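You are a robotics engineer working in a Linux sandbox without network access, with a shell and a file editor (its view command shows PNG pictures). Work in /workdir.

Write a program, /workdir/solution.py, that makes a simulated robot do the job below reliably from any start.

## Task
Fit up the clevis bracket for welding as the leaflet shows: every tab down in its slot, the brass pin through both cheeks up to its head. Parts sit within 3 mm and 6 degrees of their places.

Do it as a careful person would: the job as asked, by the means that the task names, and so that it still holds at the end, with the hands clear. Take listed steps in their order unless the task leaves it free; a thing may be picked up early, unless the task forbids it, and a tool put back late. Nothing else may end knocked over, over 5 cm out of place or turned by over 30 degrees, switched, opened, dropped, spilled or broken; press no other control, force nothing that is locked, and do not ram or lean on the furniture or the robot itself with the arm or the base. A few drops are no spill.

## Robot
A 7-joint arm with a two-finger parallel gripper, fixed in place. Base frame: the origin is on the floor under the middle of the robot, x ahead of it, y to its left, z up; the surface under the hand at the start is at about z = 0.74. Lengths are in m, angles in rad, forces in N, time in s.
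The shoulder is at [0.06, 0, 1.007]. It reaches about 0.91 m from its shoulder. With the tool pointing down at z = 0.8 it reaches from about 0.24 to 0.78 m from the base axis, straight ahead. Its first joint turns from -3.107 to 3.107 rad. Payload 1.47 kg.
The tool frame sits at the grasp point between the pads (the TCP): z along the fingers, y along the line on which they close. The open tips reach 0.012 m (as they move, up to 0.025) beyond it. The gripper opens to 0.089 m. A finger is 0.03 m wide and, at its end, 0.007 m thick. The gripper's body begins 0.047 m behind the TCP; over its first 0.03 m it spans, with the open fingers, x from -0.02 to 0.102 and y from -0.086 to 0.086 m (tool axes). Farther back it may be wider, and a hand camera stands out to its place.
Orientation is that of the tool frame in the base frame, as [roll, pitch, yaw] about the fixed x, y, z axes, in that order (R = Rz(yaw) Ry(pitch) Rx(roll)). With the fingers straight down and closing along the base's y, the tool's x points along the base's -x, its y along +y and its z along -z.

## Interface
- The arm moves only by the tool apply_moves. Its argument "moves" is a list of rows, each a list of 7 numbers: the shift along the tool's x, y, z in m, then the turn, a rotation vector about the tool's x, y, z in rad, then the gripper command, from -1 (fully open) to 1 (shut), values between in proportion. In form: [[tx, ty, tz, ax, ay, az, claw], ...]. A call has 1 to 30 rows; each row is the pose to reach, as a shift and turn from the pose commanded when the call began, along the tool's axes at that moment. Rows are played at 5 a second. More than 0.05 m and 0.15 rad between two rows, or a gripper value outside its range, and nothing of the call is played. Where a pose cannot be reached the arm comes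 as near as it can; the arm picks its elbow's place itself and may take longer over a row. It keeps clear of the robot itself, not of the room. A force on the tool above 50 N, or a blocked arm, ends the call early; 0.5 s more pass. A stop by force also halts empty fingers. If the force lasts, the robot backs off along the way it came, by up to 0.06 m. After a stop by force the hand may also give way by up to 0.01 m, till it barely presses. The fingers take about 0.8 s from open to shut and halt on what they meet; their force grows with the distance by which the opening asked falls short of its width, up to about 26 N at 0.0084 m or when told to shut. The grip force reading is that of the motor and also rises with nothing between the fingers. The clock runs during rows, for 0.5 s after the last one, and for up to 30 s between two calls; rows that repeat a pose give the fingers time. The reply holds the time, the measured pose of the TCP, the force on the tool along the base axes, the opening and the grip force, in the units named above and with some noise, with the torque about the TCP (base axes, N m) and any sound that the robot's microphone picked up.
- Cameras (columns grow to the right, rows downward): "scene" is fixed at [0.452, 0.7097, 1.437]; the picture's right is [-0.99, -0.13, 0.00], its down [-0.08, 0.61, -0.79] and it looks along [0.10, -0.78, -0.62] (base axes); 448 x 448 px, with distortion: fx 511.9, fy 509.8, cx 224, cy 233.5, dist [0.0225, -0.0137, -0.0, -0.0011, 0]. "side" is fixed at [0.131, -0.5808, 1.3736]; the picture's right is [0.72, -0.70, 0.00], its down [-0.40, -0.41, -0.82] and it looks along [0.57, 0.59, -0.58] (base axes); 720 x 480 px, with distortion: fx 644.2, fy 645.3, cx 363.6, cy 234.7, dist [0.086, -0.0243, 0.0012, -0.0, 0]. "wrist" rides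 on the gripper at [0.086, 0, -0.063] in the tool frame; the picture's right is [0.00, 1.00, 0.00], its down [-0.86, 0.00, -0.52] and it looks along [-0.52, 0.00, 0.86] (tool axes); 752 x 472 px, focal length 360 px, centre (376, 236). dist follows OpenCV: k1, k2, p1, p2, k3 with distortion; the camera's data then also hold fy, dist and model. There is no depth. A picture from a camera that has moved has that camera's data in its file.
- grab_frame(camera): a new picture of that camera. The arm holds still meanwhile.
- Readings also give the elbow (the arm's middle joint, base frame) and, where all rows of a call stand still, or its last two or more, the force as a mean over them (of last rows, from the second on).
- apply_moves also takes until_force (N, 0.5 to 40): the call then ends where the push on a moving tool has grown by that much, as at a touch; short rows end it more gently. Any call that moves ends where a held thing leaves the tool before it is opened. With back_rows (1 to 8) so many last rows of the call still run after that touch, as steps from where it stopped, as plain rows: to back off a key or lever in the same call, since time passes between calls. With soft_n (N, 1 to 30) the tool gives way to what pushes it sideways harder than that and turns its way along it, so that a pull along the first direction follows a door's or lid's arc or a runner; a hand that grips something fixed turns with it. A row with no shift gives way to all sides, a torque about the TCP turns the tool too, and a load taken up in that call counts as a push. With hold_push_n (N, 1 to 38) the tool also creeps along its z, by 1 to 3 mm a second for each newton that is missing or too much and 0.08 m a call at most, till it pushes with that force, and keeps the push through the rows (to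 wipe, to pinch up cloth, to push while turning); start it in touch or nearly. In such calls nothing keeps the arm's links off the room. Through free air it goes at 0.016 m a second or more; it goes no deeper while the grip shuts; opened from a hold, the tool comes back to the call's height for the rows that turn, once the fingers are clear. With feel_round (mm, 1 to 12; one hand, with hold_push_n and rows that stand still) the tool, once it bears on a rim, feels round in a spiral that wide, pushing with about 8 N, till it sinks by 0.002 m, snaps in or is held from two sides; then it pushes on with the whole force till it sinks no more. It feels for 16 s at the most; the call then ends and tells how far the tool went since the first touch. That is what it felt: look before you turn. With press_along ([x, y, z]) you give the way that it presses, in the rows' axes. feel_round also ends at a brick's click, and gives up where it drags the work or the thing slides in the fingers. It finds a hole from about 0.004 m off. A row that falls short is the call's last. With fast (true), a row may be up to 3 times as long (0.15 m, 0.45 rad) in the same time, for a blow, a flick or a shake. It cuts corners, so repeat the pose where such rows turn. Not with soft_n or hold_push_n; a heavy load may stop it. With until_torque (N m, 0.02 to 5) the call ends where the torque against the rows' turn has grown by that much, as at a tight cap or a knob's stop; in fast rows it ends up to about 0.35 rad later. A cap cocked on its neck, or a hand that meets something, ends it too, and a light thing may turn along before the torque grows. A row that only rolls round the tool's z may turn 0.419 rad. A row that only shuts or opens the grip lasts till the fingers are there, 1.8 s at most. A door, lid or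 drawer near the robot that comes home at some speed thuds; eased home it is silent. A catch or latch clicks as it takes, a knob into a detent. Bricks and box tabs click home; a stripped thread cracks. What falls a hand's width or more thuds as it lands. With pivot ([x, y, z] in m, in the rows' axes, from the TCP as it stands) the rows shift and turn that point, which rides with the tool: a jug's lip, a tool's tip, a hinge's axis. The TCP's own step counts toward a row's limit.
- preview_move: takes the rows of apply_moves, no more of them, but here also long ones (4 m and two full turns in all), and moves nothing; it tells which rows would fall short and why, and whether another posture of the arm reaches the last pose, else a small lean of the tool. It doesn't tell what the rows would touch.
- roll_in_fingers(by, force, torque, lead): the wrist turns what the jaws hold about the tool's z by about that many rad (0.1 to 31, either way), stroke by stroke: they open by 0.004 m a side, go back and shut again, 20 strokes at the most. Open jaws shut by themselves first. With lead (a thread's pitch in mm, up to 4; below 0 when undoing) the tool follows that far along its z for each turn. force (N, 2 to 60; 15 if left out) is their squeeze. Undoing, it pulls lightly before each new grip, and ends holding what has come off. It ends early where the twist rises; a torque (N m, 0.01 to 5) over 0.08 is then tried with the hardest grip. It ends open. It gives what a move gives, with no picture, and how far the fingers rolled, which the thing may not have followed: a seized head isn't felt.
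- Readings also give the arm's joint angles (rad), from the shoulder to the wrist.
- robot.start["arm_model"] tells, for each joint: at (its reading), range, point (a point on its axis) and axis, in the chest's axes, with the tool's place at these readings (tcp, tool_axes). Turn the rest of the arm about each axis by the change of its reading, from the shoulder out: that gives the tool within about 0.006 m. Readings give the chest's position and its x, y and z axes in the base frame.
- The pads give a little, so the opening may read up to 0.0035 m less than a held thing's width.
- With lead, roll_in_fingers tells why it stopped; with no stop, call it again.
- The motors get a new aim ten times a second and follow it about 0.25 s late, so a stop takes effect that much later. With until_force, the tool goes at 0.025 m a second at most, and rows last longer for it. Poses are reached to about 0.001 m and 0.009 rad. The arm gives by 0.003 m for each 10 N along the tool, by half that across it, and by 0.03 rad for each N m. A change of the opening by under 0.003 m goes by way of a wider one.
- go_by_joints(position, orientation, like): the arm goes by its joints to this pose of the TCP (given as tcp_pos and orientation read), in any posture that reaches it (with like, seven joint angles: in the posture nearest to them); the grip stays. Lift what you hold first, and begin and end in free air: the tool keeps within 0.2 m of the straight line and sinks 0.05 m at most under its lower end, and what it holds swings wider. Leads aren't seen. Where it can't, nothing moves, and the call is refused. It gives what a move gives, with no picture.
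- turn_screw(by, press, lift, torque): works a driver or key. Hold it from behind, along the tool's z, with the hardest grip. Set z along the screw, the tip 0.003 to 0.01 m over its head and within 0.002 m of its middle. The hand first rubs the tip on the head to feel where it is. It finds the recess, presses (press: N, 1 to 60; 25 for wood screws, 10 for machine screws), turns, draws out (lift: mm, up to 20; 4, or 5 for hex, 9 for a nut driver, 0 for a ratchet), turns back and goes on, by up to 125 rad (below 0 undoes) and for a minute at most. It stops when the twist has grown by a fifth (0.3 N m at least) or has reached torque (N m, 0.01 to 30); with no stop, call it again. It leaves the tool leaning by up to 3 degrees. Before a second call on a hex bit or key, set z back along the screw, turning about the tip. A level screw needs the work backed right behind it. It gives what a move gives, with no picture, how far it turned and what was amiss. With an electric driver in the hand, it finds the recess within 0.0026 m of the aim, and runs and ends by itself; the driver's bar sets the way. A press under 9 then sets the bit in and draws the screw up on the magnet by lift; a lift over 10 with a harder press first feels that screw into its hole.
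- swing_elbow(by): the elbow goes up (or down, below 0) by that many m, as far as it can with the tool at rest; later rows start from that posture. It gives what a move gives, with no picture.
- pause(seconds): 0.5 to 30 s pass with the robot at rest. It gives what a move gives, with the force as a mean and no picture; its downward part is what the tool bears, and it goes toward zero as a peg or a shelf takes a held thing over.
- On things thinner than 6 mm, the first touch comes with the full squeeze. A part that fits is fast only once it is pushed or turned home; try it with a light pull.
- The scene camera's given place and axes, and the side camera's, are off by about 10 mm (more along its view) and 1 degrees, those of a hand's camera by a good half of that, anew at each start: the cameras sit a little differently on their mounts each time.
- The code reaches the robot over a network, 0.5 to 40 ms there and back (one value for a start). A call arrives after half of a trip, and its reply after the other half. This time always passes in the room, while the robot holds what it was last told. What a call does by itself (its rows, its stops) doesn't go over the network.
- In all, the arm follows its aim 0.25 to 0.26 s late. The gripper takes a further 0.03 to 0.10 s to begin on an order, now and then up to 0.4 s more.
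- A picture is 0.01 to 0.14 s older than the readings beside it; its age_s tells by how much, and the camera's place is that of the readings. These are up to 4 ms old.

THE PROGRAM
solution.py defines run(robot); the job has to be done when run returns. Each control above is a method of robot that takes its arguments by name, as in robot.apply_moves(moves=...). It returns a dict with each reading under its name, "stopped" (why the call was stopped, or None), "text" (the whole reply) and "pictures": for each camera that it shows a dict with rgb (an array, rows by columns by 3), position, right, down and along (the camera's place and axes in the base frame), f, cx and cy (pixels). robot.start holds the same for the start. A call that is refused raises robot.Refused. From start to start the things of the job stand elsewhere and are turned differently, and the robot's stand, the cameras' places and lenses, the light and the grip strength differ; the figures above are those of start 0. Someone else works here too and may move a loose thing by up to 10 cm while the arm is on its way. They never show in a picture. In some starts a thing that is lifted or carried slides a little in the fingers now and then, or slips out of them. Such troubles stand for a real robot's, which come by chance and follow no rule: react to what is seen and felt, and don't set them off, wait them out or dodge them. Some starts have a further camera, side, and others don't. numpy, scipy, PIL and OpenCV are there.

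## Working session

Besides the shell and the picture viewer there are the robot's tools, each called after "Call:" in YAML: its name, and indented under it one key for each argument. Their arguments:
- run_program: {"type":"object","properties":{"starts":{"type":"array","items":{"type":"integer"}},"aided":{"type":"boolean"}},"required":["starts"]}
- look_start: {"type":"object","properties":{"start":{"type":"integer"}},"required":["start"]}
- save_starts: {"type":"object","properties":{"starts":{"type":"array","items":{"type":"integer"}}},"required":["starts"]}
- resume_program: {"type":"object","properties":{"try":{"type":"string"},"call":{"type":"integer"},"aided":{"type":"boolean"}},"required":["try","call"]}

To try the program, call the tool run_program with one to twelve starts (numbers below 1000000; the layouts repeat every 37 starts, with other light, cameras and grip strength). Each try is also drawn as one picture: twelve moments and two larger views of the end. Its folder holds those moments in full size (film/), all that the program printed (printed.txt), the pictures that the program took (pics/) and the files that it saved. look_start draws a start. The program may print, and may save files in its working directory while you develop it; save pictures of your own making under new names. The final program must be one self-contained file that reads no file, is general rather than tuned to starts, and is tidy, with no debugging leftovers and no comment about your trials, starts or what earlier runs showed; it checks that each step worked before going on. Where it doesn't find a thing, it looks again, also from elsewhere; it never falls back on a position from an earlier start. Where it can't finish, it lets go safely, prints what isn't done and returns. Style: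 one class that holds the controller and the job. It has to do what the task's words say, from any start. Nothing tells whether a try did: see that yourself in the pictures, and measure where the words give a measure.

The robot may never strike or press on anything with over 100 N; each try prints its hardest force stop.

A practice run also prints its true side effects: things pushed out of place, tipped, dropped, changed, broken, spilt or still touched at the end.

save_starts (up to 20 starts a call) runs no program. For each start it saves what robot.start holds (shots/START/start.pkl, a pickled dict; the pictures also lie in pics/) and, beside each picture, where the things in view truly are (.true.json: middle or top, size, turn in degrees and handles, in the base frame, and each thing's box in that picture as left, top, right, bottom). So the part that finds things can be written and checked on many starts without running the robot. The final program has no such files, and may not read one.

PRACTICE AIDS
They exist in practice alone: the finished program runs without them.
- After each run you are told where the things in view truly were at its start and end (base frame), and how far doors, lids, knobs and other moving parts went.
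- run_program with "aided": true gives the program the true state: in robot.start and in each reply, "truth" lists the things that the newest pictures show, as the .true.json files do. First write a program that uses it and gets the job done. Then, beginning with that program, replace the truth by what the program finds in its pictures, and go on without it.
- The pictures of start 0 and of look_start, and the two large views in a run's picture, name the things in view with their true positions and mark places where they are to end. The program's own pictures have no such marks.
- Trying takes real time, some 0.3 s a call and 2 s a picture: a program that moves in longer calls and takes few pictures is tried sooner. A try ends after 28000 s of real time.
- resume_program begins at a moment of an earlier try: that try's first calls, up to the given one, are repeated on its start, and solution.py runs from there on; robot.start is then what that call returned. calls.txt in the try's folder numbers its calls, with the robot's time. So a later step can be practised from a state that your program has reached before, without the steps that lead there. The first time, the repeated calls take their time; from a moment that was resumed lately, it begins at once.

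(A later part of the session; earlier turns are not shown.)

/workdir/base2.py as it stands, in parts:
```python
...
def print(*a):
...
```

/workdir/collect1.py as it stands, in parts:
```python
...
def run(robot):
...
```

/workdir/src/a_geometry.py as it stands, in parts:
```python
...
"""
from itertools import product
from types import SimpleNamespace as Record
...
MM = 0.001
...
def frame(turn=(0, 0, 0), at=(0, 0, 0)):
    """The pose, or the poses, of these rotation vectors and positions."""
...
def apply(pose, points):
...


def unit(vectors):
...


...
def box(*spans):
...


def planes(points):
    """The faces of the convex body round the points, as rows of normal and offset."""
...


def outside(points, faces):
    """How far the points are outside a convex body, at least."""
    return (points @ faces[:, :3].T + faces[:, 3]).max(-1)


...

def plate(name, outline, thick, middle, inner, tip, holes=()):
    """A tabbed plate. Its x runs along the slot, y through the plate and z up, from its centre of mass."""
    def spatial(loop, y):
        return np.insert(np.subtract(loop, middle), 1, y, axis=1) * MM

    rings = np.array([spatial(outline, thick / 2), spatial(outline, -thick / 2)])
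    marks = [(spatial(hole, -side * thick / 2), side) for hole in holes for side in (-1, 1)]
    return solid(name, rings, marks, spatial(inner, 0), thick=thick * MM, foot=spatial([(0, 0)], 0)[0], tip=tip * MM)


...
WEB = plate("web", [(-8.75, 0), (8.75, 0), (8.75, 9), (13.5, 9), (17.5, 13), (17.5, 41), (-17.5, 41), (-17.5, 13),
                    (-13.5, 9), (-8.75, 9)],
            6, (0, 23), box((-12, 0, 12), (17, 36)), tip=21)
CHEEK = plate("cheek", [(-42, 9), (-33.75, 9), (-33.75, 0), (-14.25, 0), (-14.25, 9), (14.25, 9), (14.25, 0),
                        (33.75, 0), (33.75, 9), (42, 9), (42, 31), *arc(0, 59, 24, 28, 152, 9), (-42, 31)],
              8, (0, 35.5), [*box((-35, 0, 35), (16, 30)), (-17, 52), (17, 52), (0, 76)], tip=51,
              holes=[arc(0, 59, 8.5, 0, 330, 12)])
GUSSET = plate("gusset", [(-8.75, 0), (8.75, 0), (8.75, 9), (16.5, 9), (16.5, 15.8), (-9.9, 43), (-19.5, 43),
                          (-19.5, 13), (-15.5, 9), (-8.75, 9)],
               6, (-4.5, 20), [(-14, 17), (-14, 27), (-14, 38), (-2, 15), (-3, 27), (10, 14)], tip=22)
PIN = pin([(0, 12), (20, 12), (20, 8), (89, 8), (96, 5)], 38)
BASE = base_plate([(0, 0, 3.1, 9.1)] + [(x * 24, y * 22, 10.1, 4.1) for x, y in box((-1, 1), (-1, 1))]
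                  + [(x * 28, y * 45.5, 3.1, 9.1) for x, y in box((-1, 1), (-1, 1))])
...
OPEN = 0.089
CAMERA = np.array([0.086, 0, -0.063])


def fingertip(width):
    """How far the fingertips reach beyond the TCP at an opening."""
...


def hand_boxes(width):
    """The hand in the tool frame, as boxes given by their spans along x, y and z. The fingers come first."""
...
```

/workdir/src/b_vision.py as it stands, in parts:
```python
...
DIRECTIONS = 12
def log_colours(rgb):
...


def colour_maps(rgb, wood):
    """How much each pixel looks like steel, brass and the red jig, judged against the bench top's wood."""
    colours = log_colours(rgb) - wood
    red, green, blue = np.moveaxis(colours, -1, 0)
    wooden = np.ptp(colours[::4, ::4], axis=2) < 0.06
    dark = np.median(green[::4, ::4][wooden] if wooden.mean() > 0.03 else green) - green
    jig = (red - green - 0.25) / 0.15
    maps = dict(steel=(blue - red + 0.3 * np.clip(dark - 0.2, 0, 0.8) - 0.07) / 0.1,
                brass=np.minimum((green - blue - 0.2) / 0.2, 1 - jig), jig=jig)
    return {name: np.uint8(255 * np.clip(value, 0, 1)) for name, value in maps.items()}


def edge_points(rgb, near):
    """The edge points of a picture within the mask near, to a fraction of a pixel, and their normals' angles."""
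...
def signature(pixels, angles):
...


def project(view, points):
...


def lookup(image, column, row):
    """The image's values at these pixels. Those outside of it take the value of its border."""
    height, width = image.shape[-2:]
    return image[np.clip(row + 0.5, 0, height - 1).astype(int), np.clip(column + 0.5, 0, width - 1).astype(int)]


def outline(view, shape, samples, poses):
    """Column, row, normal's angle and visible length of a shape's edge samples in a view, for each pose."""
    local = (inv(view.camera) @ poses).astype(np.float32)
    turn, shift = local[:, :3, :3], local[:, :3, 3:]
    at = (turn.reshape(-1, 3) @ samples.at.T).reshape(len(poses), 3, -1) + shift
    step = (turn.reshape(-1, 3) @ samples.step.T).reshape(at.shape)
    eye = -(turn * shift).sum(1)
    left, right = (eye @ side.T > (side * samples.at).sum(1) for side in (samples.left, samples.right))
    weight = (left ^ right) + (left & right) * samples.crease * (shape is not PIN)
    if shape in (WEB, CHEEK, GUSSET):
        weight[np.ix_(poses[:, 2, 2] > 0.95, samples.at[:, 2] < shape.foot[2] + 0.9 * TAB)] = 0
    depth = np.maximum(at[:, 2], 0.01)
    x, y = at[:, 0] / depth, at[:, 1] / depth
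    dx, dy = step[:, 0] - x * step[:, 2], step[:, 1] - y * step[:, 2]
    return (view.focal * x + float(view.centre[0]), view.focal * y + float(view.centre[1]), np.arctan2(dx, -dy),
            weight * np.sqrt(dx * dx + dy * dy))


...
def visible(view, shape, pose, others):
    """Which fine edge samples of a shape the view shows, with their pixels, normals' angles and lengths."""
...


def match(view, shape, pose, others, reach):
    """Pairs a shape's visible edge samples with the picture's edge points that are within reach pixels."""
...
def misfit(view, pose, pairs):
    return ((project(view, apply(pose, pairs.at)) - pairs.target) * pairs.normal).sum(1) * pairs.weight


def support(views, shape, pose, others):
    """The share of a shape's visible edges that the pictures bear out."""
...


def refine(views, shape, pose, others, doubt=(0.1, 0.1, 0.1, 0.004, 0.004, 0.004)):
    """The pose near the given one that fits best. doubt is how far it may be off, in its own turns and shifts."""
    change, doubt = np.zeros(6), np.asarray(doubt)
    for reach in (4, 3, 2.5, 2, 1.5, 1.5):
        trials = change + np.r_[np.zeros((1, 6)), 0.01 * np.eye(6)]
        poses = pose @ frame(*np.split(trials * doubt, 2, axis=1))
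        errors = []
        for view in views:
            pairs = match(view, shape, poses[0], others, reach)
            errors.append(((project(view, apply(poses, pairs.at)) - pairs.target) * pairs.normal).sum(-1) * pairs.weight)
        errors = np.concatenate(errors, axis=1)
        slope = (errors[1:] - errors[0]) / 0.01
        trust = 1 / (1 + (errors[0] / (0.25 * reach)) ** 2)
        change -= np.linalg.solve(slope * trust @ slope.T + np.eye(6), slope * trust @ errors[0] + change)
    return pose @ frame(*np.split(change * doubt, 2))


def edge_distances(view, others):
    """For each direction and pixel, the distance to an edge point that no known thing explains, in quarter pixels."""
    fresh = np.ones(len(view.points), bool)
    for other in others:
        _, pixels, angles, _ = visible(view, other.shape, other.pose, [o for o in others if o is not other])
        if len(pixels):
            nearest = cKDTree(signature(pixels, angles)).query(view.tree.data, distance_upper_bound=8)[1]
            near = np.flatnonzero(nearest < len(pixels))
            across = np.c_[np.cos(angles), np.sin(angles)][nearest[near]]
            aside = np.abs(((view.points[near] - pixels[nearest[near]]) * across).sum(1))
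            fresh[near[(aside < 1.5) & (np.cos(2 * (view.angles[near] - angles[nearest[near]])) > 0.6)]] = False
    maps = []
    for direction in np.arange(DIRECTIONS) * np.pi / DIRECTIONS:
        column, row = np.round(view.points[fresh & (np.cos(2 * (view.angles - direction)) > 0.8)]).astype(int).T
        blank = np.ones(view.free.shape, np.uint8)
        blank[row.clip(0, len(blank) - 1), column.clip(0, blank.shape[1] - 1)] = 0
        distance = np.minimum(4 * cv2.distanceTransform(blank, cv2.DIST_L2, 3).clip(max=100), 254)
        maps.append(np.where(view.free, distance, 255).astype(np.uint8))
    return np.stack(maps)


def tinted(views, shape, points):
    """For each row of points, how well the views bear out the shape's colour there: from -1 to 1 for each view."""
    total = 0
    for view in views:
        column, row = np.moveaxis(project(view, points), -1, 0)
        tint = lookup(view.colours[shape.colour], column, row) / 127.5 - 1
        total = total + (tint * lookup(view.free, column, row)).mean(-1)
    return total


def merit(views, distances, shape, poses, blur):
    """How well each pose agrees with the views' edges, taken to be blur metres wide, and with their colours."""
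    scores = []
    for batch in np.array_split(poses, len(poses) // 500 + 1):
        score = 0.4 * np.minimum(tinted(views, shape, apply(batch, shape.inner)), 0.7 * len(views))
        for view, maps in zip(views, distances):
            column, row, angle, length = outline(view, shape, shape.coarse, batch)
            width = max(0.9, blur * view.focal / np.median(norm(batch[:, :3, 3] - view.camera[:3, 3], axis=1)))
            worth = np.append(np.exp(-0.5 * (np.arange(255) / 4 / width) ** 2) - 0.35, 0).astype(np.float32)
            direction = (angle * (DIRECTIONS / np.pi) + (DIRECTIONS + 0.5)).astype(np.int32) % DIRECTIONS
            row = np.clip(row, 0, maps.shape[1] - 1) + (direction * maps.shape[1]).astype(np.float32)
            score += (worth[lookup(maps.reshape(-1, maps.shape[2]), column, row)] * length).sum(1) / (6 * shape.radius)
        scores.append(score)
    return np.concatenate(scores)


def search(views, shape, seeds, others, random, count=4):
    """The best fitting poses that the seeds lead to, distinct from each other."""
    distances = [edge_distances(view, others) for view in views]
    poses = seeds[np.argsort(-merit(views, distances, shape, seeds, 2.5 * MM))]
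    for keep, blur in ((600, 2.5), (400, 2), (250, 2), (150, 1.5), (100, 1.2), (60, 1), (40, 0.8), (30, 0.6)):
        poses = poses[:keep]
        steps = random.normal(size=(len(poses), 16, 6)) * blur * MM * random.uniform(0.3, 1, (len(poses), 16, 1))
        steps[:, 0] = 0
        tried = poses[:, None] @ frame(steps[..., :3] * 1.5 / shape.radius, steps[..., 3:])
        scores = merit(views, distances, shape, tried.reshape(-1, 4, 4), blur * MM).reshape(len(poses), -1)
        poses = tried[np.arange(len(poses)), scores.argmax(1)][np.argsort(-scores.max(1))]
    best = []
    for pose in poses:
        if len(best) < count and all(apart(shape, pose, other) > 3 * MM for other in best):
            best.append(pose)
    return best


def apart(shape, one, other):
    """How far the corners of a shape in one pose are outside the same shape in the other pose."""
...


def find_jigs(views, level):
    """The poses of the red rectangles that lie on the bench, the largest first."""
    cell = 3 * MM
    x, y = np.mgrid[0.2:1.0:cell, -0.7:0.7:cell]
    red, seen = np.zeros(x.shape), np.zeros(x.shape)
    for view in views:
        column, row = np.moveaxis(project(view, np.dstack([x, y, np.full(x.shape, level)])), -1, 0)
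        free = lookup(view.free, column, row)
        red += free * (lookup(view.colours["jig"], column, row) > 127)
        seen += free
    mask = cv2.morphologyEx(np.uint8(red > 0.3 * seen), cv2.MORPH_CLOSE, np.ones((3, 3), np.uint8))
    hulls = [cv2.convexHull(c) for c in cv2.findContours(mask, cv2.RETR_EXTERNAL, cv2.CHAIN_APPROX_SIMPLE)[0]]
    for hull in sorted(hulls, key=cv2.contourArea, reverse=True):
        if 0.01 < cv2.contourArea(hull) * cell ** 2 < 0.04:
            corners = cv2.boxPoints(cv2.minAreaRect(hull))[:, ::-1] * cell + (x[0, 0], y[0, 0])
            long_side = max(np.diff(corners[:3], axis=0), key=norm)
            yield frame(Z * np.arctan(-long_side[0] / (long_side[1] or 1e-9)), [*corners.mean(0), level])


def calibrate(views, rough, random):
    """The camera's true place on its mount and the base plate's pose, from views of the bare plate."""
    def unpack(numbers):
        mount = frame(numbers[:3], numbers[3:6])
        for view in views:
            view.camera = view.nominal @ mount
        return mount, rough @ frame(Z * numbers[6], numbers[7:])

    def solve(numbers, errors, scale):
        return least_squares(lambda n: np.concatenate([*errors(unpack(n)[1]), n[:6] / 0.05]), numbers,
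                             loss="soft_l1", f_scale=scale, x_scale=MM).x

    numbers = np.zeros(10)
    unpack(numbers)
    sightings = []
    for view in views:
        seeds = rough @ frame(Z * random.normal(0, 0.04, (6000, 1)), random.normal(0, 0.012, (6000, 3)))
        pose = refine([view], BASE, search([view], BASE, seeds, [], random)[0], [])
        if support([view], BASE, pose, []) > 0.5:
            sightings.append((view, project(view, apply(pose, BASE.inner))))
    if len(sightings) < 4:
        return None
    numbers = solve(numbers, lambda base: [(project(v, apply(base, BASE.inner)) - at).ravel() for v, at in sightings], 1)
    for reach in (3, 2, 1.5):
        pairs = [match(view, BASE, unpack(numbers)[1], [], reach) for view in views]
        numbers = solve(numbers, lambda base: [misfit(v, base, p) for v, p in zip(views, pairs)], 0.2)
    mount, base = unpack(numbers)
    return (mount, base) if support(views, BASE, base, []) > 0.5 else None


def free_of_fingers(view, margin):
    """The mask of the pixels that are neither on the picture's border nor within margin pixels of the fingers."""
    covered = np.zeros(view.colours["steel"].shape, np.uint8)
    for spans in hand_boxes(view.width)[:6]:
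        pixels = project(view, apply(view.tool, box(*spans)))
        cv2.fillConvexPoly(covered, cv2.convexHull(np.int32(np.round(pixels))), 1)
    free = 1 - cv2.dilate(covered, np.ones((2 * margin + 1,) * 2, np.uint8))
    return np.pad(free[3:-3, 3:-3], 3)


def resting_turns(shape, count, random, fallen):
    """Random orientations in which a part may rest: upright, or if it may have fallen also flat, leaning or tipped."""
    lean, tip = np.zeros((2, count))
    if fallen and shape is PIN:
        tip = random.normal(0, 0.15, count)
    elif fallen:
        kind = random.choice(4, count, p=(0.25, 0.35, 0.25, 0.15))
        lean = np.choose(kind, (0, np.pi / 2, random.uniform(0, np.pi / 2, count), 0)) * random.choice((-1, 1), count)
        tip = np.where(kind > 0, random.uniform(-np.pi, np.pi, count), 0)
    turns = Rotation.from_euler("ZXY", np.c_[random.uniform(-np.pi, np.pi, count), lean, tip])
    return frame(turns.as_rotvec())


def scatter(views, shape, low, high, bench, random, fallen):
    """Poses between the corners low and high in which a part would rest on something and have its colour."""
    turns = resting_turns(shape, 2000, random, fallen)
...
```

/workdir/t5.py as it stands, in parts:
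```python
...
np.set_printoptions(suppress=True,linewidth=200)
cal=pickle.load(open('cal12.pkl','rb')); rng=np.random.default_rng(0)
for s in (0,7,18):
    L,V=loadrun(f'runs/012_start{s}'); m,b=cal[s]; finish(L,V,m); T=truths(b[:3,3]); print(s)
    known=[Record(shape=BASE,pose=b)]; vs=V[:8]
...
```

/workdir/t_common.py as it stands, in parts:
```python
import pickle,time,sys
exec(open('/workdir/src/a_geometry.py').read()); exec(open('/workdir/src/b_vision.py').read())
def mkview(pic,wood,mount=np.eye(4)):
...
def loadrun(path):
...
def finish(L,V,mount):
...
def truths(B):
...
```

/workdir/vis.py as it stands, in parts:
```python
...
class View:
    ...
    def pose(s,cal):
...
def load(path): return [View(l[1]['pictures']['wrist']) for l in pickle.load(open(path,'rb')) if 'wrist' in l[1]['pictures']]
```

```bash
cd /workdir && python3 - <<'EOF'
s=open('src/b_vision.py').read()
old=s[s.index('def lookup'):s.index('def outline')]
s=s.replace(old,'''def lookup(image, column, row):
    """The image's values at these pixels. Those outside of it take the value of its border."""
    column, row = (np.asarray(a, np.float32) for a in (column, row))
    rows = (a.reshape(-1, a.shape[-1]) for a in (column, row))
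    return cv2.remap(image, *rows, cv2.INTER_NEAREST, borderMode=cv2.BORDER_REPLICATE).reshape(column.shape)


''')
s=s.replace("""    return (view.focal * x + float(view.centre[0]), view.focal * y + float(view.centre[1]), np.arctan2(dx, -dy),
            weight * np.sqrt(dx * dx + dy * dy))""","""    length, angle = cv2.cartToPolar(-dy, dx)
    return view.focal * x + float(view.centre[0]), view.focal * y + float(view.centre[1]), angle, weight * length""")
old=s[s.index('def merit'):s.index('def search')]
s=s.replace(old,'''def merit(views, distances, shape, poses, blur):
    """How well each pose agrees with the views' edges, taken to be blur metres wide, and with their colours."""
    scores = 0.4 * np.minimum(tinted(views, shape, poses), 0.7 * len(views))
    for view, maps in zip(views, distances):
        width = max(0.9, blur * view.focal / norm(poses[0, :3, 3] - view.camera[:3, 3]))
        worth = np.append(np.exp(-0.5 * (np.arange(255) / 4 / width) ** 2) - 0.35, 0).astype(np.float32)
        for first in range(0, len(poses), 400):
            column, row, angle, length = outline(view, shape, shape.coarse, poses[first:first + 400])
            direction = np.rint(angle * (DIRECTIONS / np.pi))
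            direction -= DIRECTIONS * np.floor((direction + 0.5) / DIRECTIONS)
            distance = lookup(maps, column, row.clip(0, len(view.free) - 1) + direction * len(view.free))
            scores[first:first + 400] += (cv2.LUT(distance, worth) * length).sum(1) / (6 * shape.radius)
    return scores


''')
s=s.replace("    return np.stack(maps)","    return np.concatenate(maps)")
old=s[s.index('def tinted'):s.index('def merit')]
s=s.replace(old,'''def tint(view, colour, points):
    """1 where the view shows that colour at the points, -1 where it shows another, and 0 where it can't tell."""
    column, row = np.moveaxis(project(view, points), -1, 0)
    return (lookup(view.colours[colour], column, row) / 127.5 - 1) * lookup(view.free, column, row)


def tinted(views, shape, poses):
    """For each pose, how many of the views bear out the shape's colour, less those that speak against it."""
    batches = [apply(poses[first:first + 5000], shape.inner) for first in range(0, len(poses), 5000)]
    return np.concatenate([sum(tint(view, shape.colour, points).mean(1) for view in views) for points in batches])


''')
open('src/b_vision.py','w').write(s)
EOF
cat > t6.py <<'EOF'
from t_common import *
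import cProfile
cal=pickle.load(open('cal12.pkl','rb')); rng=np.random.default_rng(0); out=[]
for s in (0,3,7,18):
    L,V=loadrun(f'runs/012_start{s}'); m,b=cal[s]; finish(L,V,m); T=truths(b[:3,3])
    x,y=np.mgrid[.3:.9:.002,-.55:.6:.002]; im=[]
    for col in ('steel','brass'):
        t=np.array([tint(v,col,np.dstack([x,y,x*0+.765])) for v in V[:8]])
        im.append(((t>0).sum(0)>=2)&((t<-.5).sum(0)==0))
    out.append(np.dstack([im[0]*255,im[1]*255,(t!=0).sum(0)*20]).astype(np.uint8))
cv2.imwrite('v/a.png',cv2.resize(np.vstack([np.hstack(out[:2]),np.hstack(out[2:])]),None,fx=1.6,fy=1.6))
vs=V[:3]; D=[edge_distances(v,[]) for v in vs]; P=T[3].pose@frame(rng.normal(0,.1,(30000,3)),rng.normal(0,.005,(30000,3)))
cProfile.run('merit(vs,D,GUSSET,P,.002)',sort='tottime')
EOF
python3 t6.py | head -20
```

```text
         21089 function calls in 0.311 seconds

   Ordered by: internal time

   ncalls  tottime  percall  cumtime  percall filename:lineno(function)
      225    0.117    0.001    0.188    0.001 <string>:56(outline)
       24    0.033    0.001    0.033    0.001 <string>:33(apply)
      918    0.028    0.000    0.028    0.000 {method 'reduce' of 'numpy.ufunc' objects}
        1    0.022    0.022    0.310    0.310 <string>:168(merit)
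      261    0.018    0.000    0.018    0.000 {remap}
       18    0.016    0.001    0.042    0.002 <string>:44(project)
      675    0.012    0.000    0.015    0.000 <string>:63(<genexpr>)
      225    0.009    0.000    0.009    0.000 {cartToPolar}
     2133    0.009    0.000    0.009    0.000 {method 'reshape' of 'numpy.ndarray' objects}
      243    0.007    0.000    0.013    0.000 _linalg.py:557(inv)
      225    0.004    0.000    0.004    0.000 {LUT}
      225    0.004    0.000    0.004    0.000 _methods.py:98(_clip)
       18    0.003    0.000    0.055    0.003 <string>:156(tint)
      225    0.003    0.000    0.008    0.000 _index_tricks_impl.py:32(ix_)
      768    0.003    0.000    0.003    0.000 {built-in method numpy.asarray}
```

View /workdir/v/a.png

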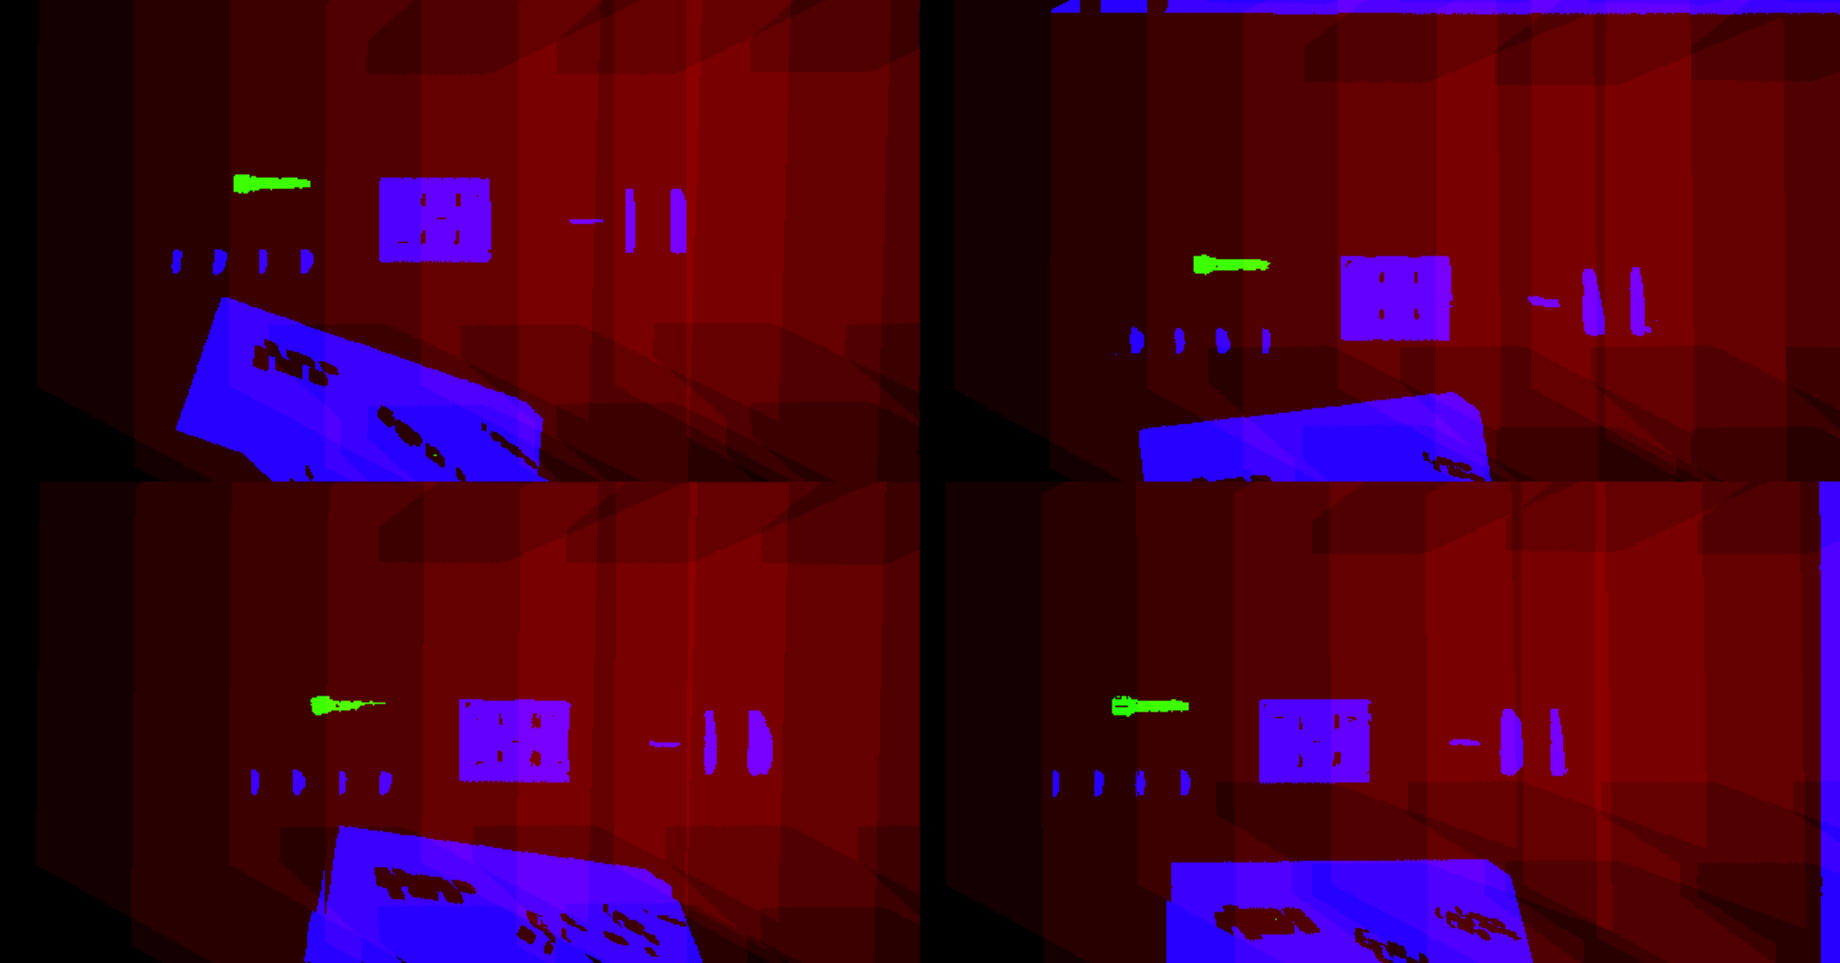

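```bash
cd /workdir && python3 - <<'EOF'
s=open('src/a_geometry.py').read()
s=s.replace("from itertools import product","from itertools import permutations, product")
s=s.replace('''def plate(name, outline, thick, middle, inner, tip, holes=()):
    """A tabbed plate. Its x runs along the slot, y through the plate and z up, from its centre of mass."""''','''def plate(name, outline, thick, middle, inner, depth, pinches, holes=()):
    """A tabbed plate. Its x runs along the slot, y through the plate and z up, from its centre of mass.

    The fingers reach over its faces by depth, or hold it by its rim between one of the pairs of points in pinches.
    """''')
s=s.replace('''thick=thick * MM, foot=spatial([(0, 0)], 0)[0], tip=tip * MM)''','''thick=thick * MM, foot=spatial([(0, 0)], 0)[0],
                 depth=depth * MM, pinches=[spatial(pair, 0) for pair in pinches])''')
s=s.replace("(17, 36)), tip=21)","(17, 36)), 21, [[(-17.5, 20), (17.5, 20)], [(0, 0), (0, 41)]])")
s=s.replace("""(0, 76)], tip=51,
              holes=[""","""(0, 76)], 33, [[(-42, 20), (42, 20)]],
              holes=[""")
s=s.replace("(10, 14)], tip=22)","""(10, 14)], 22,
               [[(-19.5, 13.5), (16.5, 13.5)], [(-9, 0), (-9, 43)], [(-13.5, 6.1), (6.8, 25.8)]])""")
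s=s.replace('''def outside(points, faces):''','''def prism(polygon, low, high, shear=(0, 0)):
    """The faces of the body between two heights over a polygon, with its top shifted by shear."""
    return planes(np.r_[np.insert(polygon, 2, low, axis=1), np.insert(polygon + shear, 2, high, axis=1)])


def outside(points, faces):''')
s+='''

def tool_pose(aims):
    """The tool's poses for aims, which are x, y, z and the yaw, tilt and roll from pointing straight down."""
    aims = np.asarray(aims, float)
    return frame(Rotation.from_euler("ZYX", aims[..., 3:]).as_rotvec(), aims[..., :3]) @ frame(Y * np.pi)


def bearing(positions):
    return np.arctan2(positions[..., 1], positions[..., 0] - SHOULDER[0])


def aim_of(poses, yaw=None):
    """The aims for poses of the tool. The yaw is within the wrist's range, or is the given one's near neighbour."""
    turns = Rotation.from_matrix((poses @ frame(Y * np.pi))[..., :3, :3]).as_euler("ZYX")
    aims = np.concatenate([poses[..., :3, 3], turns], axis=-1)
    least = yaw - np.pi if yaw is not None and np.cos(aims[3] - yaw) > 0.9 else bearing(aims)
    aims[..., 3] = least + (aims[..., 3] - least) % (2 * np.pi)
    return aims


def wrist_turn(aims):
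    return np.pi + bearing(aims) - aims[..., 3]


def within_reach(poses):
    wrist = poses[..., :3, 3] - 0.247 * poses[..., :3, 2] - SHOULDER
    radius = norm(wrist[..., :2], axis=-1)
    return (np.hypot(radius - 0.076, wrist[..., 2]) < 0.636) & (radius > 0.25)


def between(stops, step):
    """Aims along straight lines through the stops, from the first one on, at most step metres apart."""
    lines = []
    for start, end in zip(stops, stops[1:]):
        count = int(max(norm(end[:3] - start[:3]) / step, norm(end[3:] - start[3:]) / 0.12)) + 1
        lines.append(np.linspace(start, end, count + 1)[1:])
    return np.concatenate(lines)


# Grasps

def grasp(tip, approach, closing, width, spare, cost):
    """The tool's pose on a part for fingertips at tip. spare is how much wider the fingers open to get there."""
    pose = frame(at=tip - approach * fingertip(width))
    pose[:3, :3] = np.c_[np.cross(closing, approach), closing, approach]
    return Record(pose=pose, width=width, opening=min(width + spare, OPEN), cost=cost)


def face_grasps(shape):
    """Grasps of a plate by its faces, or of the pin by its head."""
    if shape is PIN:
        head = shape.corners[:, 0].min() + 1.5 * MM
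        for roll, side, deep in product((0, -0.3, 0.3, -0.6, 0.6), (-1, 1), (15, 9, 3)):
            _, closing, up = frame(X * roll)[:3, :3].T
            yield grasp(X * head - up * deep * MM, -up, side * closing, shape.thick, 0.016, 0.15 * (15 - deep) + (side < 0))
        return
    angles = np.r_[np.linspace(-0.24, 0.24, 13), np.linspace(0.35, 2 * np.pi - 0.35, 29)]
    for angle, side, aside, short in product(angles, (-1, 1), np.linspace(-10, 10, 9), (0, 4, 8)):
        across, _, up = frame(Y * angle)[:3, :3].T
        tip = up * ((shape.corners @ up).max() - shape.depth + short * MM) + across * aside * MM
        yield grasp(tip, -up, side * Y, shape.thick, 0.018, 0.05 * abs(aside) + 0.2 * short)


def rim_grasps(shape):
    """Grasps of a plate by its rim, with the fingers coming down to just short of the face on which it may lie."""
    for (one, other), face, side in product(getattr(shape, "pinches", ()), (-1, 1), (-1, 1)):
        closing = side * unit(other - one)
        low = (one + other) / 2 - face * Y * (shape.thick / 2 - 0.8 * MM)
        for degrees in (0, -20, 20, -45, 45, -55, 55, -65, 65, -90, 90):
            approach = frame(closing * np.radians(degrees))[:3, :3] @ (-face * Y)
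            across = np.cross(closing, approach)
            for aside in [15 * np.sign(face * across[1])] if degrees else (0, -9, 9):
                yield grasp(low + across * aside * MM, approach, closing, norm(other - one), 0.012, 1 + 0.03 * abs(aside))


def twins(shape):
    """The turns that leave a part as it was."""
    if shape is PIN:
        return frame(np.outer((0, -0.3, 0.3, -0.6, 0.6), X))
    return frame(np.outer((0,) if shape is GUSSET else (0, np.pi), Z))


def effort(poses):
    """How awkward the tool's poses are for the arm: infinite where it can't or shouldn't go."""
    aims = aim_of(poses)
    tilt = np.arccos(np.clip(-poses[:, 2, 2], -1, 1))
    outward = poses[:, 0, 2] * np.cos(bearing(aims)) + poses[:, 1, 2] * np.sin(bearing(aims))
    twist = np.abs(wrist_turn(aims))
    fit = within_reach(poses) & (tilt < 1.2) & (np.abs(outward) < 0.5) & (np.abs(poses[:, 2, 1]) < 0.8)
    return np.where(fit, 3 * tilt + 0.05 * twist + 10 * np.maximum(twist - 2.9, 0), np.inf)


def way_out(pose):
    """The direction in which open fingers leave a part: as near to straight up as the jaws' plane allows."""
    return unit(Z - pose[2, 1] * pose[:3, 1])
'''
s=s.replace("CAMERA = np.array([0.086, 0, -0.063])\n","CAMERA = np.array([0.086, 0, -0.063])\nSHOULDER = np.array([0.06, 0, 1.007])\n")
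open('src/a_geometry.py','w').write(s)

s=open('src/b_vision.py').read()
s=s.replace('''look like steel''','''look like steel''').replace('''looks like steel, brass and the red jig, judged''','''looks like steel, brass, the red jig and any fixture, judged''')
s=s.replace('''1 - jig), jig=jig)''','''1 - jig), jig=jig, fixture=(red - blue - 0.06) / 0.1)''')
old=s[s.index('def refine'):s.index('def edge_distances')]
s=s.replace(old,'''def refine(views, shape, pose, others, doubt=(0.1, 0.1, 0.1, 0.004, 0.004, 0.004), pivot=None):
    """The pose near the given one that fits best. doubt is how far it may be off, in the pivot's turns and shifts."""
    def changed(changes):
        return pivot @ frame(*np.split(changes * doubt, 2, axis=-1)) @ inv(pivot) @ pose

    pivot = pose if pivot is None else pivot
    change = np.zeros(6)
    for reach in (4, 3, 2.5, 2, 1.5, 1.5):
        poses = changed(change + np.r_[np.zeros((1, 6)), 0.01 * np.eye(6)])
        errors = np.hstack([misfit(view, poses, match(view, shape, poses[0], others, reach)) for view in views])
        slope = (errors[1:] - errors[0]) / 0.01
        trusted = slope / (1 + (errors[0] / (0.25 * reach)) ** 2)
        change -= np.linalg.solve(trusted @ slope.T + np.eye(6), trusted @ errors[0] + change)
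    return changed(change)


''')
s=s.replace("* pairs.normal).sum(1) * pairs.weight","* pairs.normal).sum(-1) * pairs.weight")
s=s.replace('''    column, row = (np.asarray(a, np.float32) for a in (column, row))
''','''    column, row = (np.asarray(a, np.float32) for a in (column, row))
''')
old=s[s.index('def find_jigs'):s.index('def calibrate')]
s=s.replace(old,'''def patches(views, colour, level, share, low=(0.25, -0.62), high=(0.95, 0.66)):
    """The outlines and areas of the patches at a height that have a colour in that share of the views, largest first."""
    cell = 2.5 * MM
    x, y = np.mgrid[low[0]:high[0]:cell, low[1]:high[1]:cell]
    tints = np.array([tint(view, colour, np.dstack([x, y, np.full(x.shape, level)])) for view in views])
    seen, against = (tints != 0).sum(0), (tints < -0.3).sum(0)
    mask = np.uint8((seen > 1) & (against <= (1 - share) * seen))
    mask = cv2.morphologyEx(mask, cv2.MORPH_CLOSE, np.ones((3, 3), np.uint8))
    contours = cv2.findContours(mask, cv2.RETR_EXTERNAL, cv2.CHAIN_APPROX_SIMPLE)[0]
    outlines = [(c[:, :, ::-1] + box((-0.5, 0.5), (-0.5, 0.5))).reshape(-1, 2) * cell + low for c in contours]
    hulls = sorted(map(ConvexHull, outlines), key=lambda hull: -hull.volume)
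    return [(hull.points[hull.vertices], hull.volume) for hull in hulls]


def rectangle(polygon):
    return cv2.boxPoints(cv2.minAreaRect(np.float32(polygon / MM))).astype(float) * MM


''')
old=s[s.index('def scatter'):]
s=s.replace(old,'''def locate(views, shape, low, high, bench, others, random, fallen):
    """The best pose of a part that rests between the corners low and high, and how well the views bear it out."""
    turns = resting_turns(shape, 3000, random, fallen)
    drop = apply(turns, shape.corners)[..., 2].min(1)
    count = int(np.clip(np.prod(high - low) * (2e7 if fallen else 3e6), 1e4, 6e5))
    which = random.integers(len(turns), size=count)
    middles = np.c_[random.uniform(low, high, (count, 2)), bench - drop[which] + random.uniform(-0.001, 0.02, count)]
    likely = np.concatenate([sum(tint(view, shape.colour, some) for view in views) > 0.4 * len(views)
                             for some in np.array_split(middles, 30)])
    seeds = frame(at=middles[likely]) @ turns[which[likely]]
    if len(seeds):
        seeds = seeds[tinted(views, shape, seeds) > 0.3 * len(views)][:200000]
    if not len(seeds):
        return None, 0
    poses = [refine(views, shape, pose, others) for pose in search(views, shape, seeds, others, random)]
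    scores = [belief(views, shape, pose, others) for pose in poses]
    return poses[np.argmax(scores)], max(scores)


def belief(views, shape, pose, others):
    """From 0 to 1, how well the views bear out both the edges and the colour of a part in this pose."""
    tints = np.concatenate([tint(view, shape.colour, apply(pose, shape.inner)) for view in views])
    wrong = (tints < 0).sum() / max((tints != 0).sum(), 1)
    return support(views, shape, pose, others) * (1 - wrong * (0.5 if shape is PIN else 1.5))
''')
s+='''

def make_view(picture, tool, width, wood, mount):
    """A picture of the wrist camera, made ready for matching. mount is the camera's true place from its nominal one."""
    nominal = frame(Rotation.from_matrix(np.c_[picture["right"], picture["down"], picture["along"]]).as_rotvec(),
                    picture["position"])
    colours = colour_maps(picture["rgb"], wood)
    near = cv2.dilate(np.maximum(colours["steel"], colours["brass"]), np.ones((7, 7), np.uint8)) > 127
    points, angles = edge_points(picture["rgb"], near & (cv2.erode(colours["brass"], np.ones((5, 5), np.uint8)) < 127))
    view = Record(nominal=nominal, focal=float(picture["f"]), centre=np.array([picture["cx"], picture["cy"]]) - 0.5,
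                  tool=tool, width=width, colours=colours, points=points, angles=angles,
                  tree=cKDTree(signature(points, angles)))
    return mounted(view, mount)


def mounted(view, mount):
    """Sets the view's camera, and masks its border and the fingers: widely while the mount isn't known."""
    view.camera = view.nominal if mount is None else view.nominal @ mount
    covered = np.zeros(view.colours["steel"].shape, np.uint8)
    for spans in hand_boxes(view.width)[:6]:
        pixels = project(view, apply(view.tool, box(*spans)))
        cv2.fillConvexPoly(covered, cv2.convexHull(np.int32(np.round(pixels))), 1)
    free = 1 - cv2.dilate(covered, np.ones((61, 61) if mount is None else (5, 5), np.uint8))
    view.free = np.pad(free[3:-3, 3:-3], 3)
    return view
'''
old=s[s.index('def free_of_fingers'):s.index('def resting_turns')]
s=s.replace(old,'')
open('src/b_vision.py','w').write(s)
EOF
cat > t_common.py <<'EOF'
import pickle,time,sys
exec(open('/workdir/src/a_geometry.py').read()); exec(open('/workdir/src/b_vision.py').read())
np.set_printoptions(suppress=True,linewidth=200)
def draw(view,things,scale=2,edges_too=False):
    im=cv2.resize(view.rgb[...,::-1],None,fx=scale,fy=scale,interpolation=cv2.INTER_CUBIC)
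    im=(255*(im/255.)**.75).astype(np.uint8)
    if edges_too:
        for p in view.points: im[int((p[1]+.5)*scale)%len(im),int((p[0]+.5)*scale)%im.shape[1]]=(255,255,0)
    for t in things:
        sh,px,an,le=visible(view,t.shape,t.pose,[o for o in things if o is not t])
        for p in px: cv2.circle(im,(int((p[0]+.5)*scale),int((p[1]+.5)*scale)),1 if scale>2 else 0,(0,255,0),-1)
    return im
def toolof(r): return frame(Rotation.from_euler('xyz',r['orientation']).as_rotvec(),r['tcp_pos'])
def woodof(P): return np.median(np.concatenate([log_colours(p['rgb'][:260:3,200:550:3]).reshape(-1,3) for p in P]),0)
def mk(l,wood,mount):
    p=l[1]['pictures']['wrist']; v=make_view(p,toolof(l[2]),l[2]['width'],wood,mount); v.rgb=p['rgb']; return v
def loadrun(path,mount=None,n=None):
    L=pickle.load(open(path+'/log.pkl','rb'))
    wood=woodof([l[1]['pictures']['wrist'] for l in L[:8]])
    return L,[mk(l,wood,mount) for l in L[:n]],wood
def show(T): return (T[:3,3]*1000).round(2),np.degrees(Rotation.from_matrix(T[:3,:3]).as_euler('ZYX')).round(2)
def truths(B):
    B=np.array([round(B[0]/.025)*.025,round(B[1]/.025)*.025,.743]); out=[]
    for sh,at,yaw in [(CHEEK,(0,.235,0),0),(CHEEK,(0,.293,0),0),(WEB,(0,.179,0),np.pi/2)]+[(GUSSET,(.0555,y,0),0) for y in (-.169,-.223,-.277,-.331)]+[(PIN,(-.045,-.212+.048,.023),np.pi/2)]:
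        out.append(Record(shape=sh,pose=frame(Z*yaw,B+at)@frame(at=-sh.foot)))
    return out
EOF
cat > t5.py <<'EOF'
from t_common import *
cal=pickle.load(open('cal12.pkl','rb')); rng=np.random.default_rng(0)
for s in (0,3,7,18):
    m,b=cal[s]; L,V,w=loadrun(f'runs/012_start{s}',m,8); T=truths(b[:3,3]); print(s)
    known=[Record(shape=BASE,pose=b)]; bench=b[2,3]-.018
    print(' fixtures',[((rectangle(p).min(0)-b[:2,3]).round(3),(rectangle(p).max(0)-b[:2,3]).round(3)) for p,a in patches(V,'fixture',bench+.011,.35) if a>5e-4])
    for col,shapes in (('steel',(CHEEK,WEB,GUSSET)),('brass',(PIN,))):
        for p,a in patches(V,col,bench+.025,1):
            if not 5e-5<a<.008: print('  skip',a); continue
            c=np.r_[p.mean(0),bench+.025]
            vs=sorted([v for v in V if lookup(v.free,*project(v,c[None]).T)[0]],key=lambda v:norm(v.camera[:3,3]-c))[:3]
            t=time.time(); o=[]
            for sh in shapes:
                pose,sc=locate(vs,sh,p.min(0)-.005,p.max(0)+.005,bench,known,rng,False)
                o.append((sh.name,round(float(sc),2),None if pose is None else round(min(apart(sh,pose,x.pose) for x in T if x.shape is sh)*1000)))
            print('  ',(c-b[:3,3])[:2].round(3),round(a*1e6),o,round(time.time()-t,1))
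EOF
python3 t5.py
```

```text
0
 fixtures [(array([-0.073, -0.104]), array([0.074, 0.096])), (array([-0.053,  0.136]), array([0.054, 0.321])), (array([ 0.022, -0.367]), array([ 0.087, -0.139])), (array([-0.066, -0.259]), array([-0.026, -0.149])), (array([ 0.156, -0.189]), array([ 0.225, -0.132])), (array([-0.223,  0.633]), array([-0.096,  0.641])), (array([-0.316,  0.63 ]), array([-0.23 ,  0.645])), (array([ 0.158, -0.213]), array([ 0.212, -0.162])), (array([ 0.259, -0.056]), array([ 0.301, -0.014])), (array([-0.028,  0.633]), array([0.062, 0.641]))]
  skip 0.09175624999999997
  skip 0.025093750000000012
  skip 0.014693749999999986
   [0.001 0.297] 1678 [('cheek', 0.74, 2), ('web', 0.33, 99), ('gusset', 0.42, 472)] 2.9
   [0.351 0.633] 1663 [('cheek', 0.31, 389), ('web', 0.41, 483), ('gusset', 0.56, 837)] 2.5
   [0.012 0.237] 959 [('cheek', 0.79, 2), ('web', 0.33, 46), ('gusset', 0.39, 407)] 2.6
   [ 0.051 -0.276] 512 [('cheek', 0.0, None), ('web', 0.4, 445), ('gusset', 0.72, 3)] 1.3
   [0.274 0.639] 481 [('cheek', 0.38, 407), ('web', 0.51, 462), ('gusset', 0.29, 813)] 2.4
   [ 0.052 -0.169] 450 [('cheek', 0.0, None), ('web', 0.36, 334), ('gusset', 0.81, 2)] 1.8
   [ 0.053 -0.331] 356 [('cheek', 0.0, None), ('web', 0.44, 499), ('gusset', 0.63, 3)] 1.2
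   [ 0.053 -0.221] 272 [('cheek', 0.0, None), ('web', 0.33, 389), ('gusset', 0.72, 2)] 1.5
   [0.002 0.18 ] 187 [('cheek', 0.17, 75), ('web', 0.72, 1), ('gusset', 0.53, 361)] 2.4
  skip 6.249999999999872e-06
  skip 6.249999999999872e-06
   [-0.046 -0.219] 1747 [('pin', 0.56, 2)] 1.7
  skip 6.250000000000289e-06
3
 fixtures [(array([-0.076, -0.107]), array([0.074, 0.093])), (array([-0.056,  0.136]), array([0.054, 0.321])), (array([ 0.019, -0.367]), array([ 0.086, -0.139])), (array([ 0.234, -0.254]), array([ 0.274, -0.124])), (array([-0.069, -0.259]), array([-0.024, -0.147])), (array([-0.409, -0.399]), array([-0.361, -0.374])), (array([ 0.249, -0.097]), array([ 0.274, -0.072]))]
  skip 0.0603875
  skip 0.06033437500000003
  skip 0.014918750000000003
   [-0.383 -0.347] 3291 [('cheek', 0.55, 606), ('web', 0.37, 537), ('gusset', 0.51, 480)] 2.8
   [0.008 0.239] 1963 [('cheek', 0.87, 1), ('web', 0.41, 49), ('gusset', 0.44, 410)] 2.9
   [0.008 0.298] 1753 [('cheek', 0.82, 1), ('web', 0.41, 103), ('gusset', 0.44, 465)] 3.0
   [ 0.05  -0.329] 556 [('cheek', 0.0, None), ('web', 0.28, 496), ('gusset', 0.83, 1)] 1.1
   [-0.367 -0.417] 556 [('cheek', 0.37, 655), ('web', 0.32, 597), ('gusset', 0.35, 416)] 1.9
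   [ 0.049 -0.223] 500 [('cheek', 0.0, None), ('web', 0.36, 388), ('gusset', 0.78, 2)] 1.4
   [0.002 0.176] 447 [('cheek', 0.12, 74), ('web', 0.92, 1), ('gusset', 0.5, 364)] 1.9
   [ 0.051 -0.274] 344 [('cheek', 0.0, None), ('web', 0.31, 443), ('gusset', 0.8, 1)] 1.5
   [ 0.053 -0.169] 287 [('cheek', 0.0, None), ('web', 0.36, 334), ('gusset', 0.74, 2)] 1.6
   [-0.045 -0.207] 1728 [('pin', 0.56, 3)] 1.4
   [ 0.239 -0.202] 97 [('pin', 0.0, None)] 0.0
  skip 3.125000000000009e-05
7
 fixtures [(array([-0.075, -0.109]), array([0.075, 0.094])), (array([-0.053,  0.136]), array([0.055, 0.319])), (array([ 0.02 , -0.369]), array([ 0.087, -0.141])), (array([-0.065, -0.259]), array([-0.025, -0.149]))]
  skip 0.086953125
  skip 0.020056250000000005
  skip 0.014715625000000005
   [0.004 0.302] 2275 [('cheek', 0.82, 2), ('web', 0.34, 118), ('gusset', 0.51, 474)] 2.5
   [0.007 0.238] 1159 [('cheek', 0.78, 2), ('web', 0.38, 44), ('gusset', 0.43, 409)] 2.9
   [-0.364 -0.385] 950 [('cheek', 0.56, 666), ('web', 0.4, 570), ('gusset', 0.46, 429)] 2.3
   [ 0.051 -0.277] 491 [('cheek', 0.0, None), ('web', 0.28, 444), ('gusset', 0.82, 2)] 1.7
   [ 0.051 -0.169] 400 [('cheek', 0.0, None), ('web', 0.3, 336), ('gusset', 0.77, 3)] 1.6
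   [ 0.049 -0.331] 300 [('cheek', 0.0, None), ('web', 0.29, 498), ('gusset', 0.79, 2)] 1.5
   [0.004 0.183] 269 [('cheek', 0.14, 71), ('web', 0.82, 2), ('gusset', 0.57, 363)] 2.3
   [ 0.055 -0.223] 219 [('cheek', 0.0, None), ('web', 0.34, 389), ('gusset', 0.71, 4)] 1.6
   [-0.047 -0.23 ] 1459 [('pin', 0.53, 2)] 1.5
18
 fixtures [(array([-0.076, -0.105]), array([0.074, 0.095])), (array([-0.056,  0.137]), array([0.054, 0.32 ])), (array([ 0.019, -0.348]), array([ 0.086, -0.14 ])), (array([-0.069, -0.26 ]), array([-0.026, -0.153])), (array([ 0.219, -0.108]), array([ 0.256, -0.023])), (array([0.275, 0.117]), array([0.322, 0.158]))]
  skip 0.37790937499999994
  skip 0.07914687499999998
  skip 0.014921874999999994
   [0.004 0.235] 2072 [('cheek', 0.79, 2), ('web', 0.3, 65), ('gusset', 0.4, 409)] 3.2
   [0.    0.299] 1434 [('cheek', 0.78, 2), ('web', 0.36, 104), ('gusset', 0.39, 464)] 3.0
   [ 0.05  -0.225] 434 [('cheek', 0.0, None), ('web', 0.34, 395), ('gusset', 0.81, 1)] 1.7
   [ 0.052 -0.273] 413 [('cheek', 0.0, None), ('web', 0.36, 443), ('gusset', 0.79, 2)] 1.2
   [ 0.052 -0.169] 413 [('cheek', 0.0, None), ('web', 0.32, 339), ('gusset', 0.8, 1)] 1.7
   [ 0.05 -0.33] 309 [('cheek', 0.0, None), ('web', 0.46, 497), ('gusset', 0.82, 2)] 1.1
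   [-0.     0.183] 269 [('cheek', 0.22, 77), ('web', 0.88, 2), ('gusset', 0.7, 365)] 2.4
   [-0.046 -0.211] 2078 [('pin', 0.67, 1)] 1.5
```

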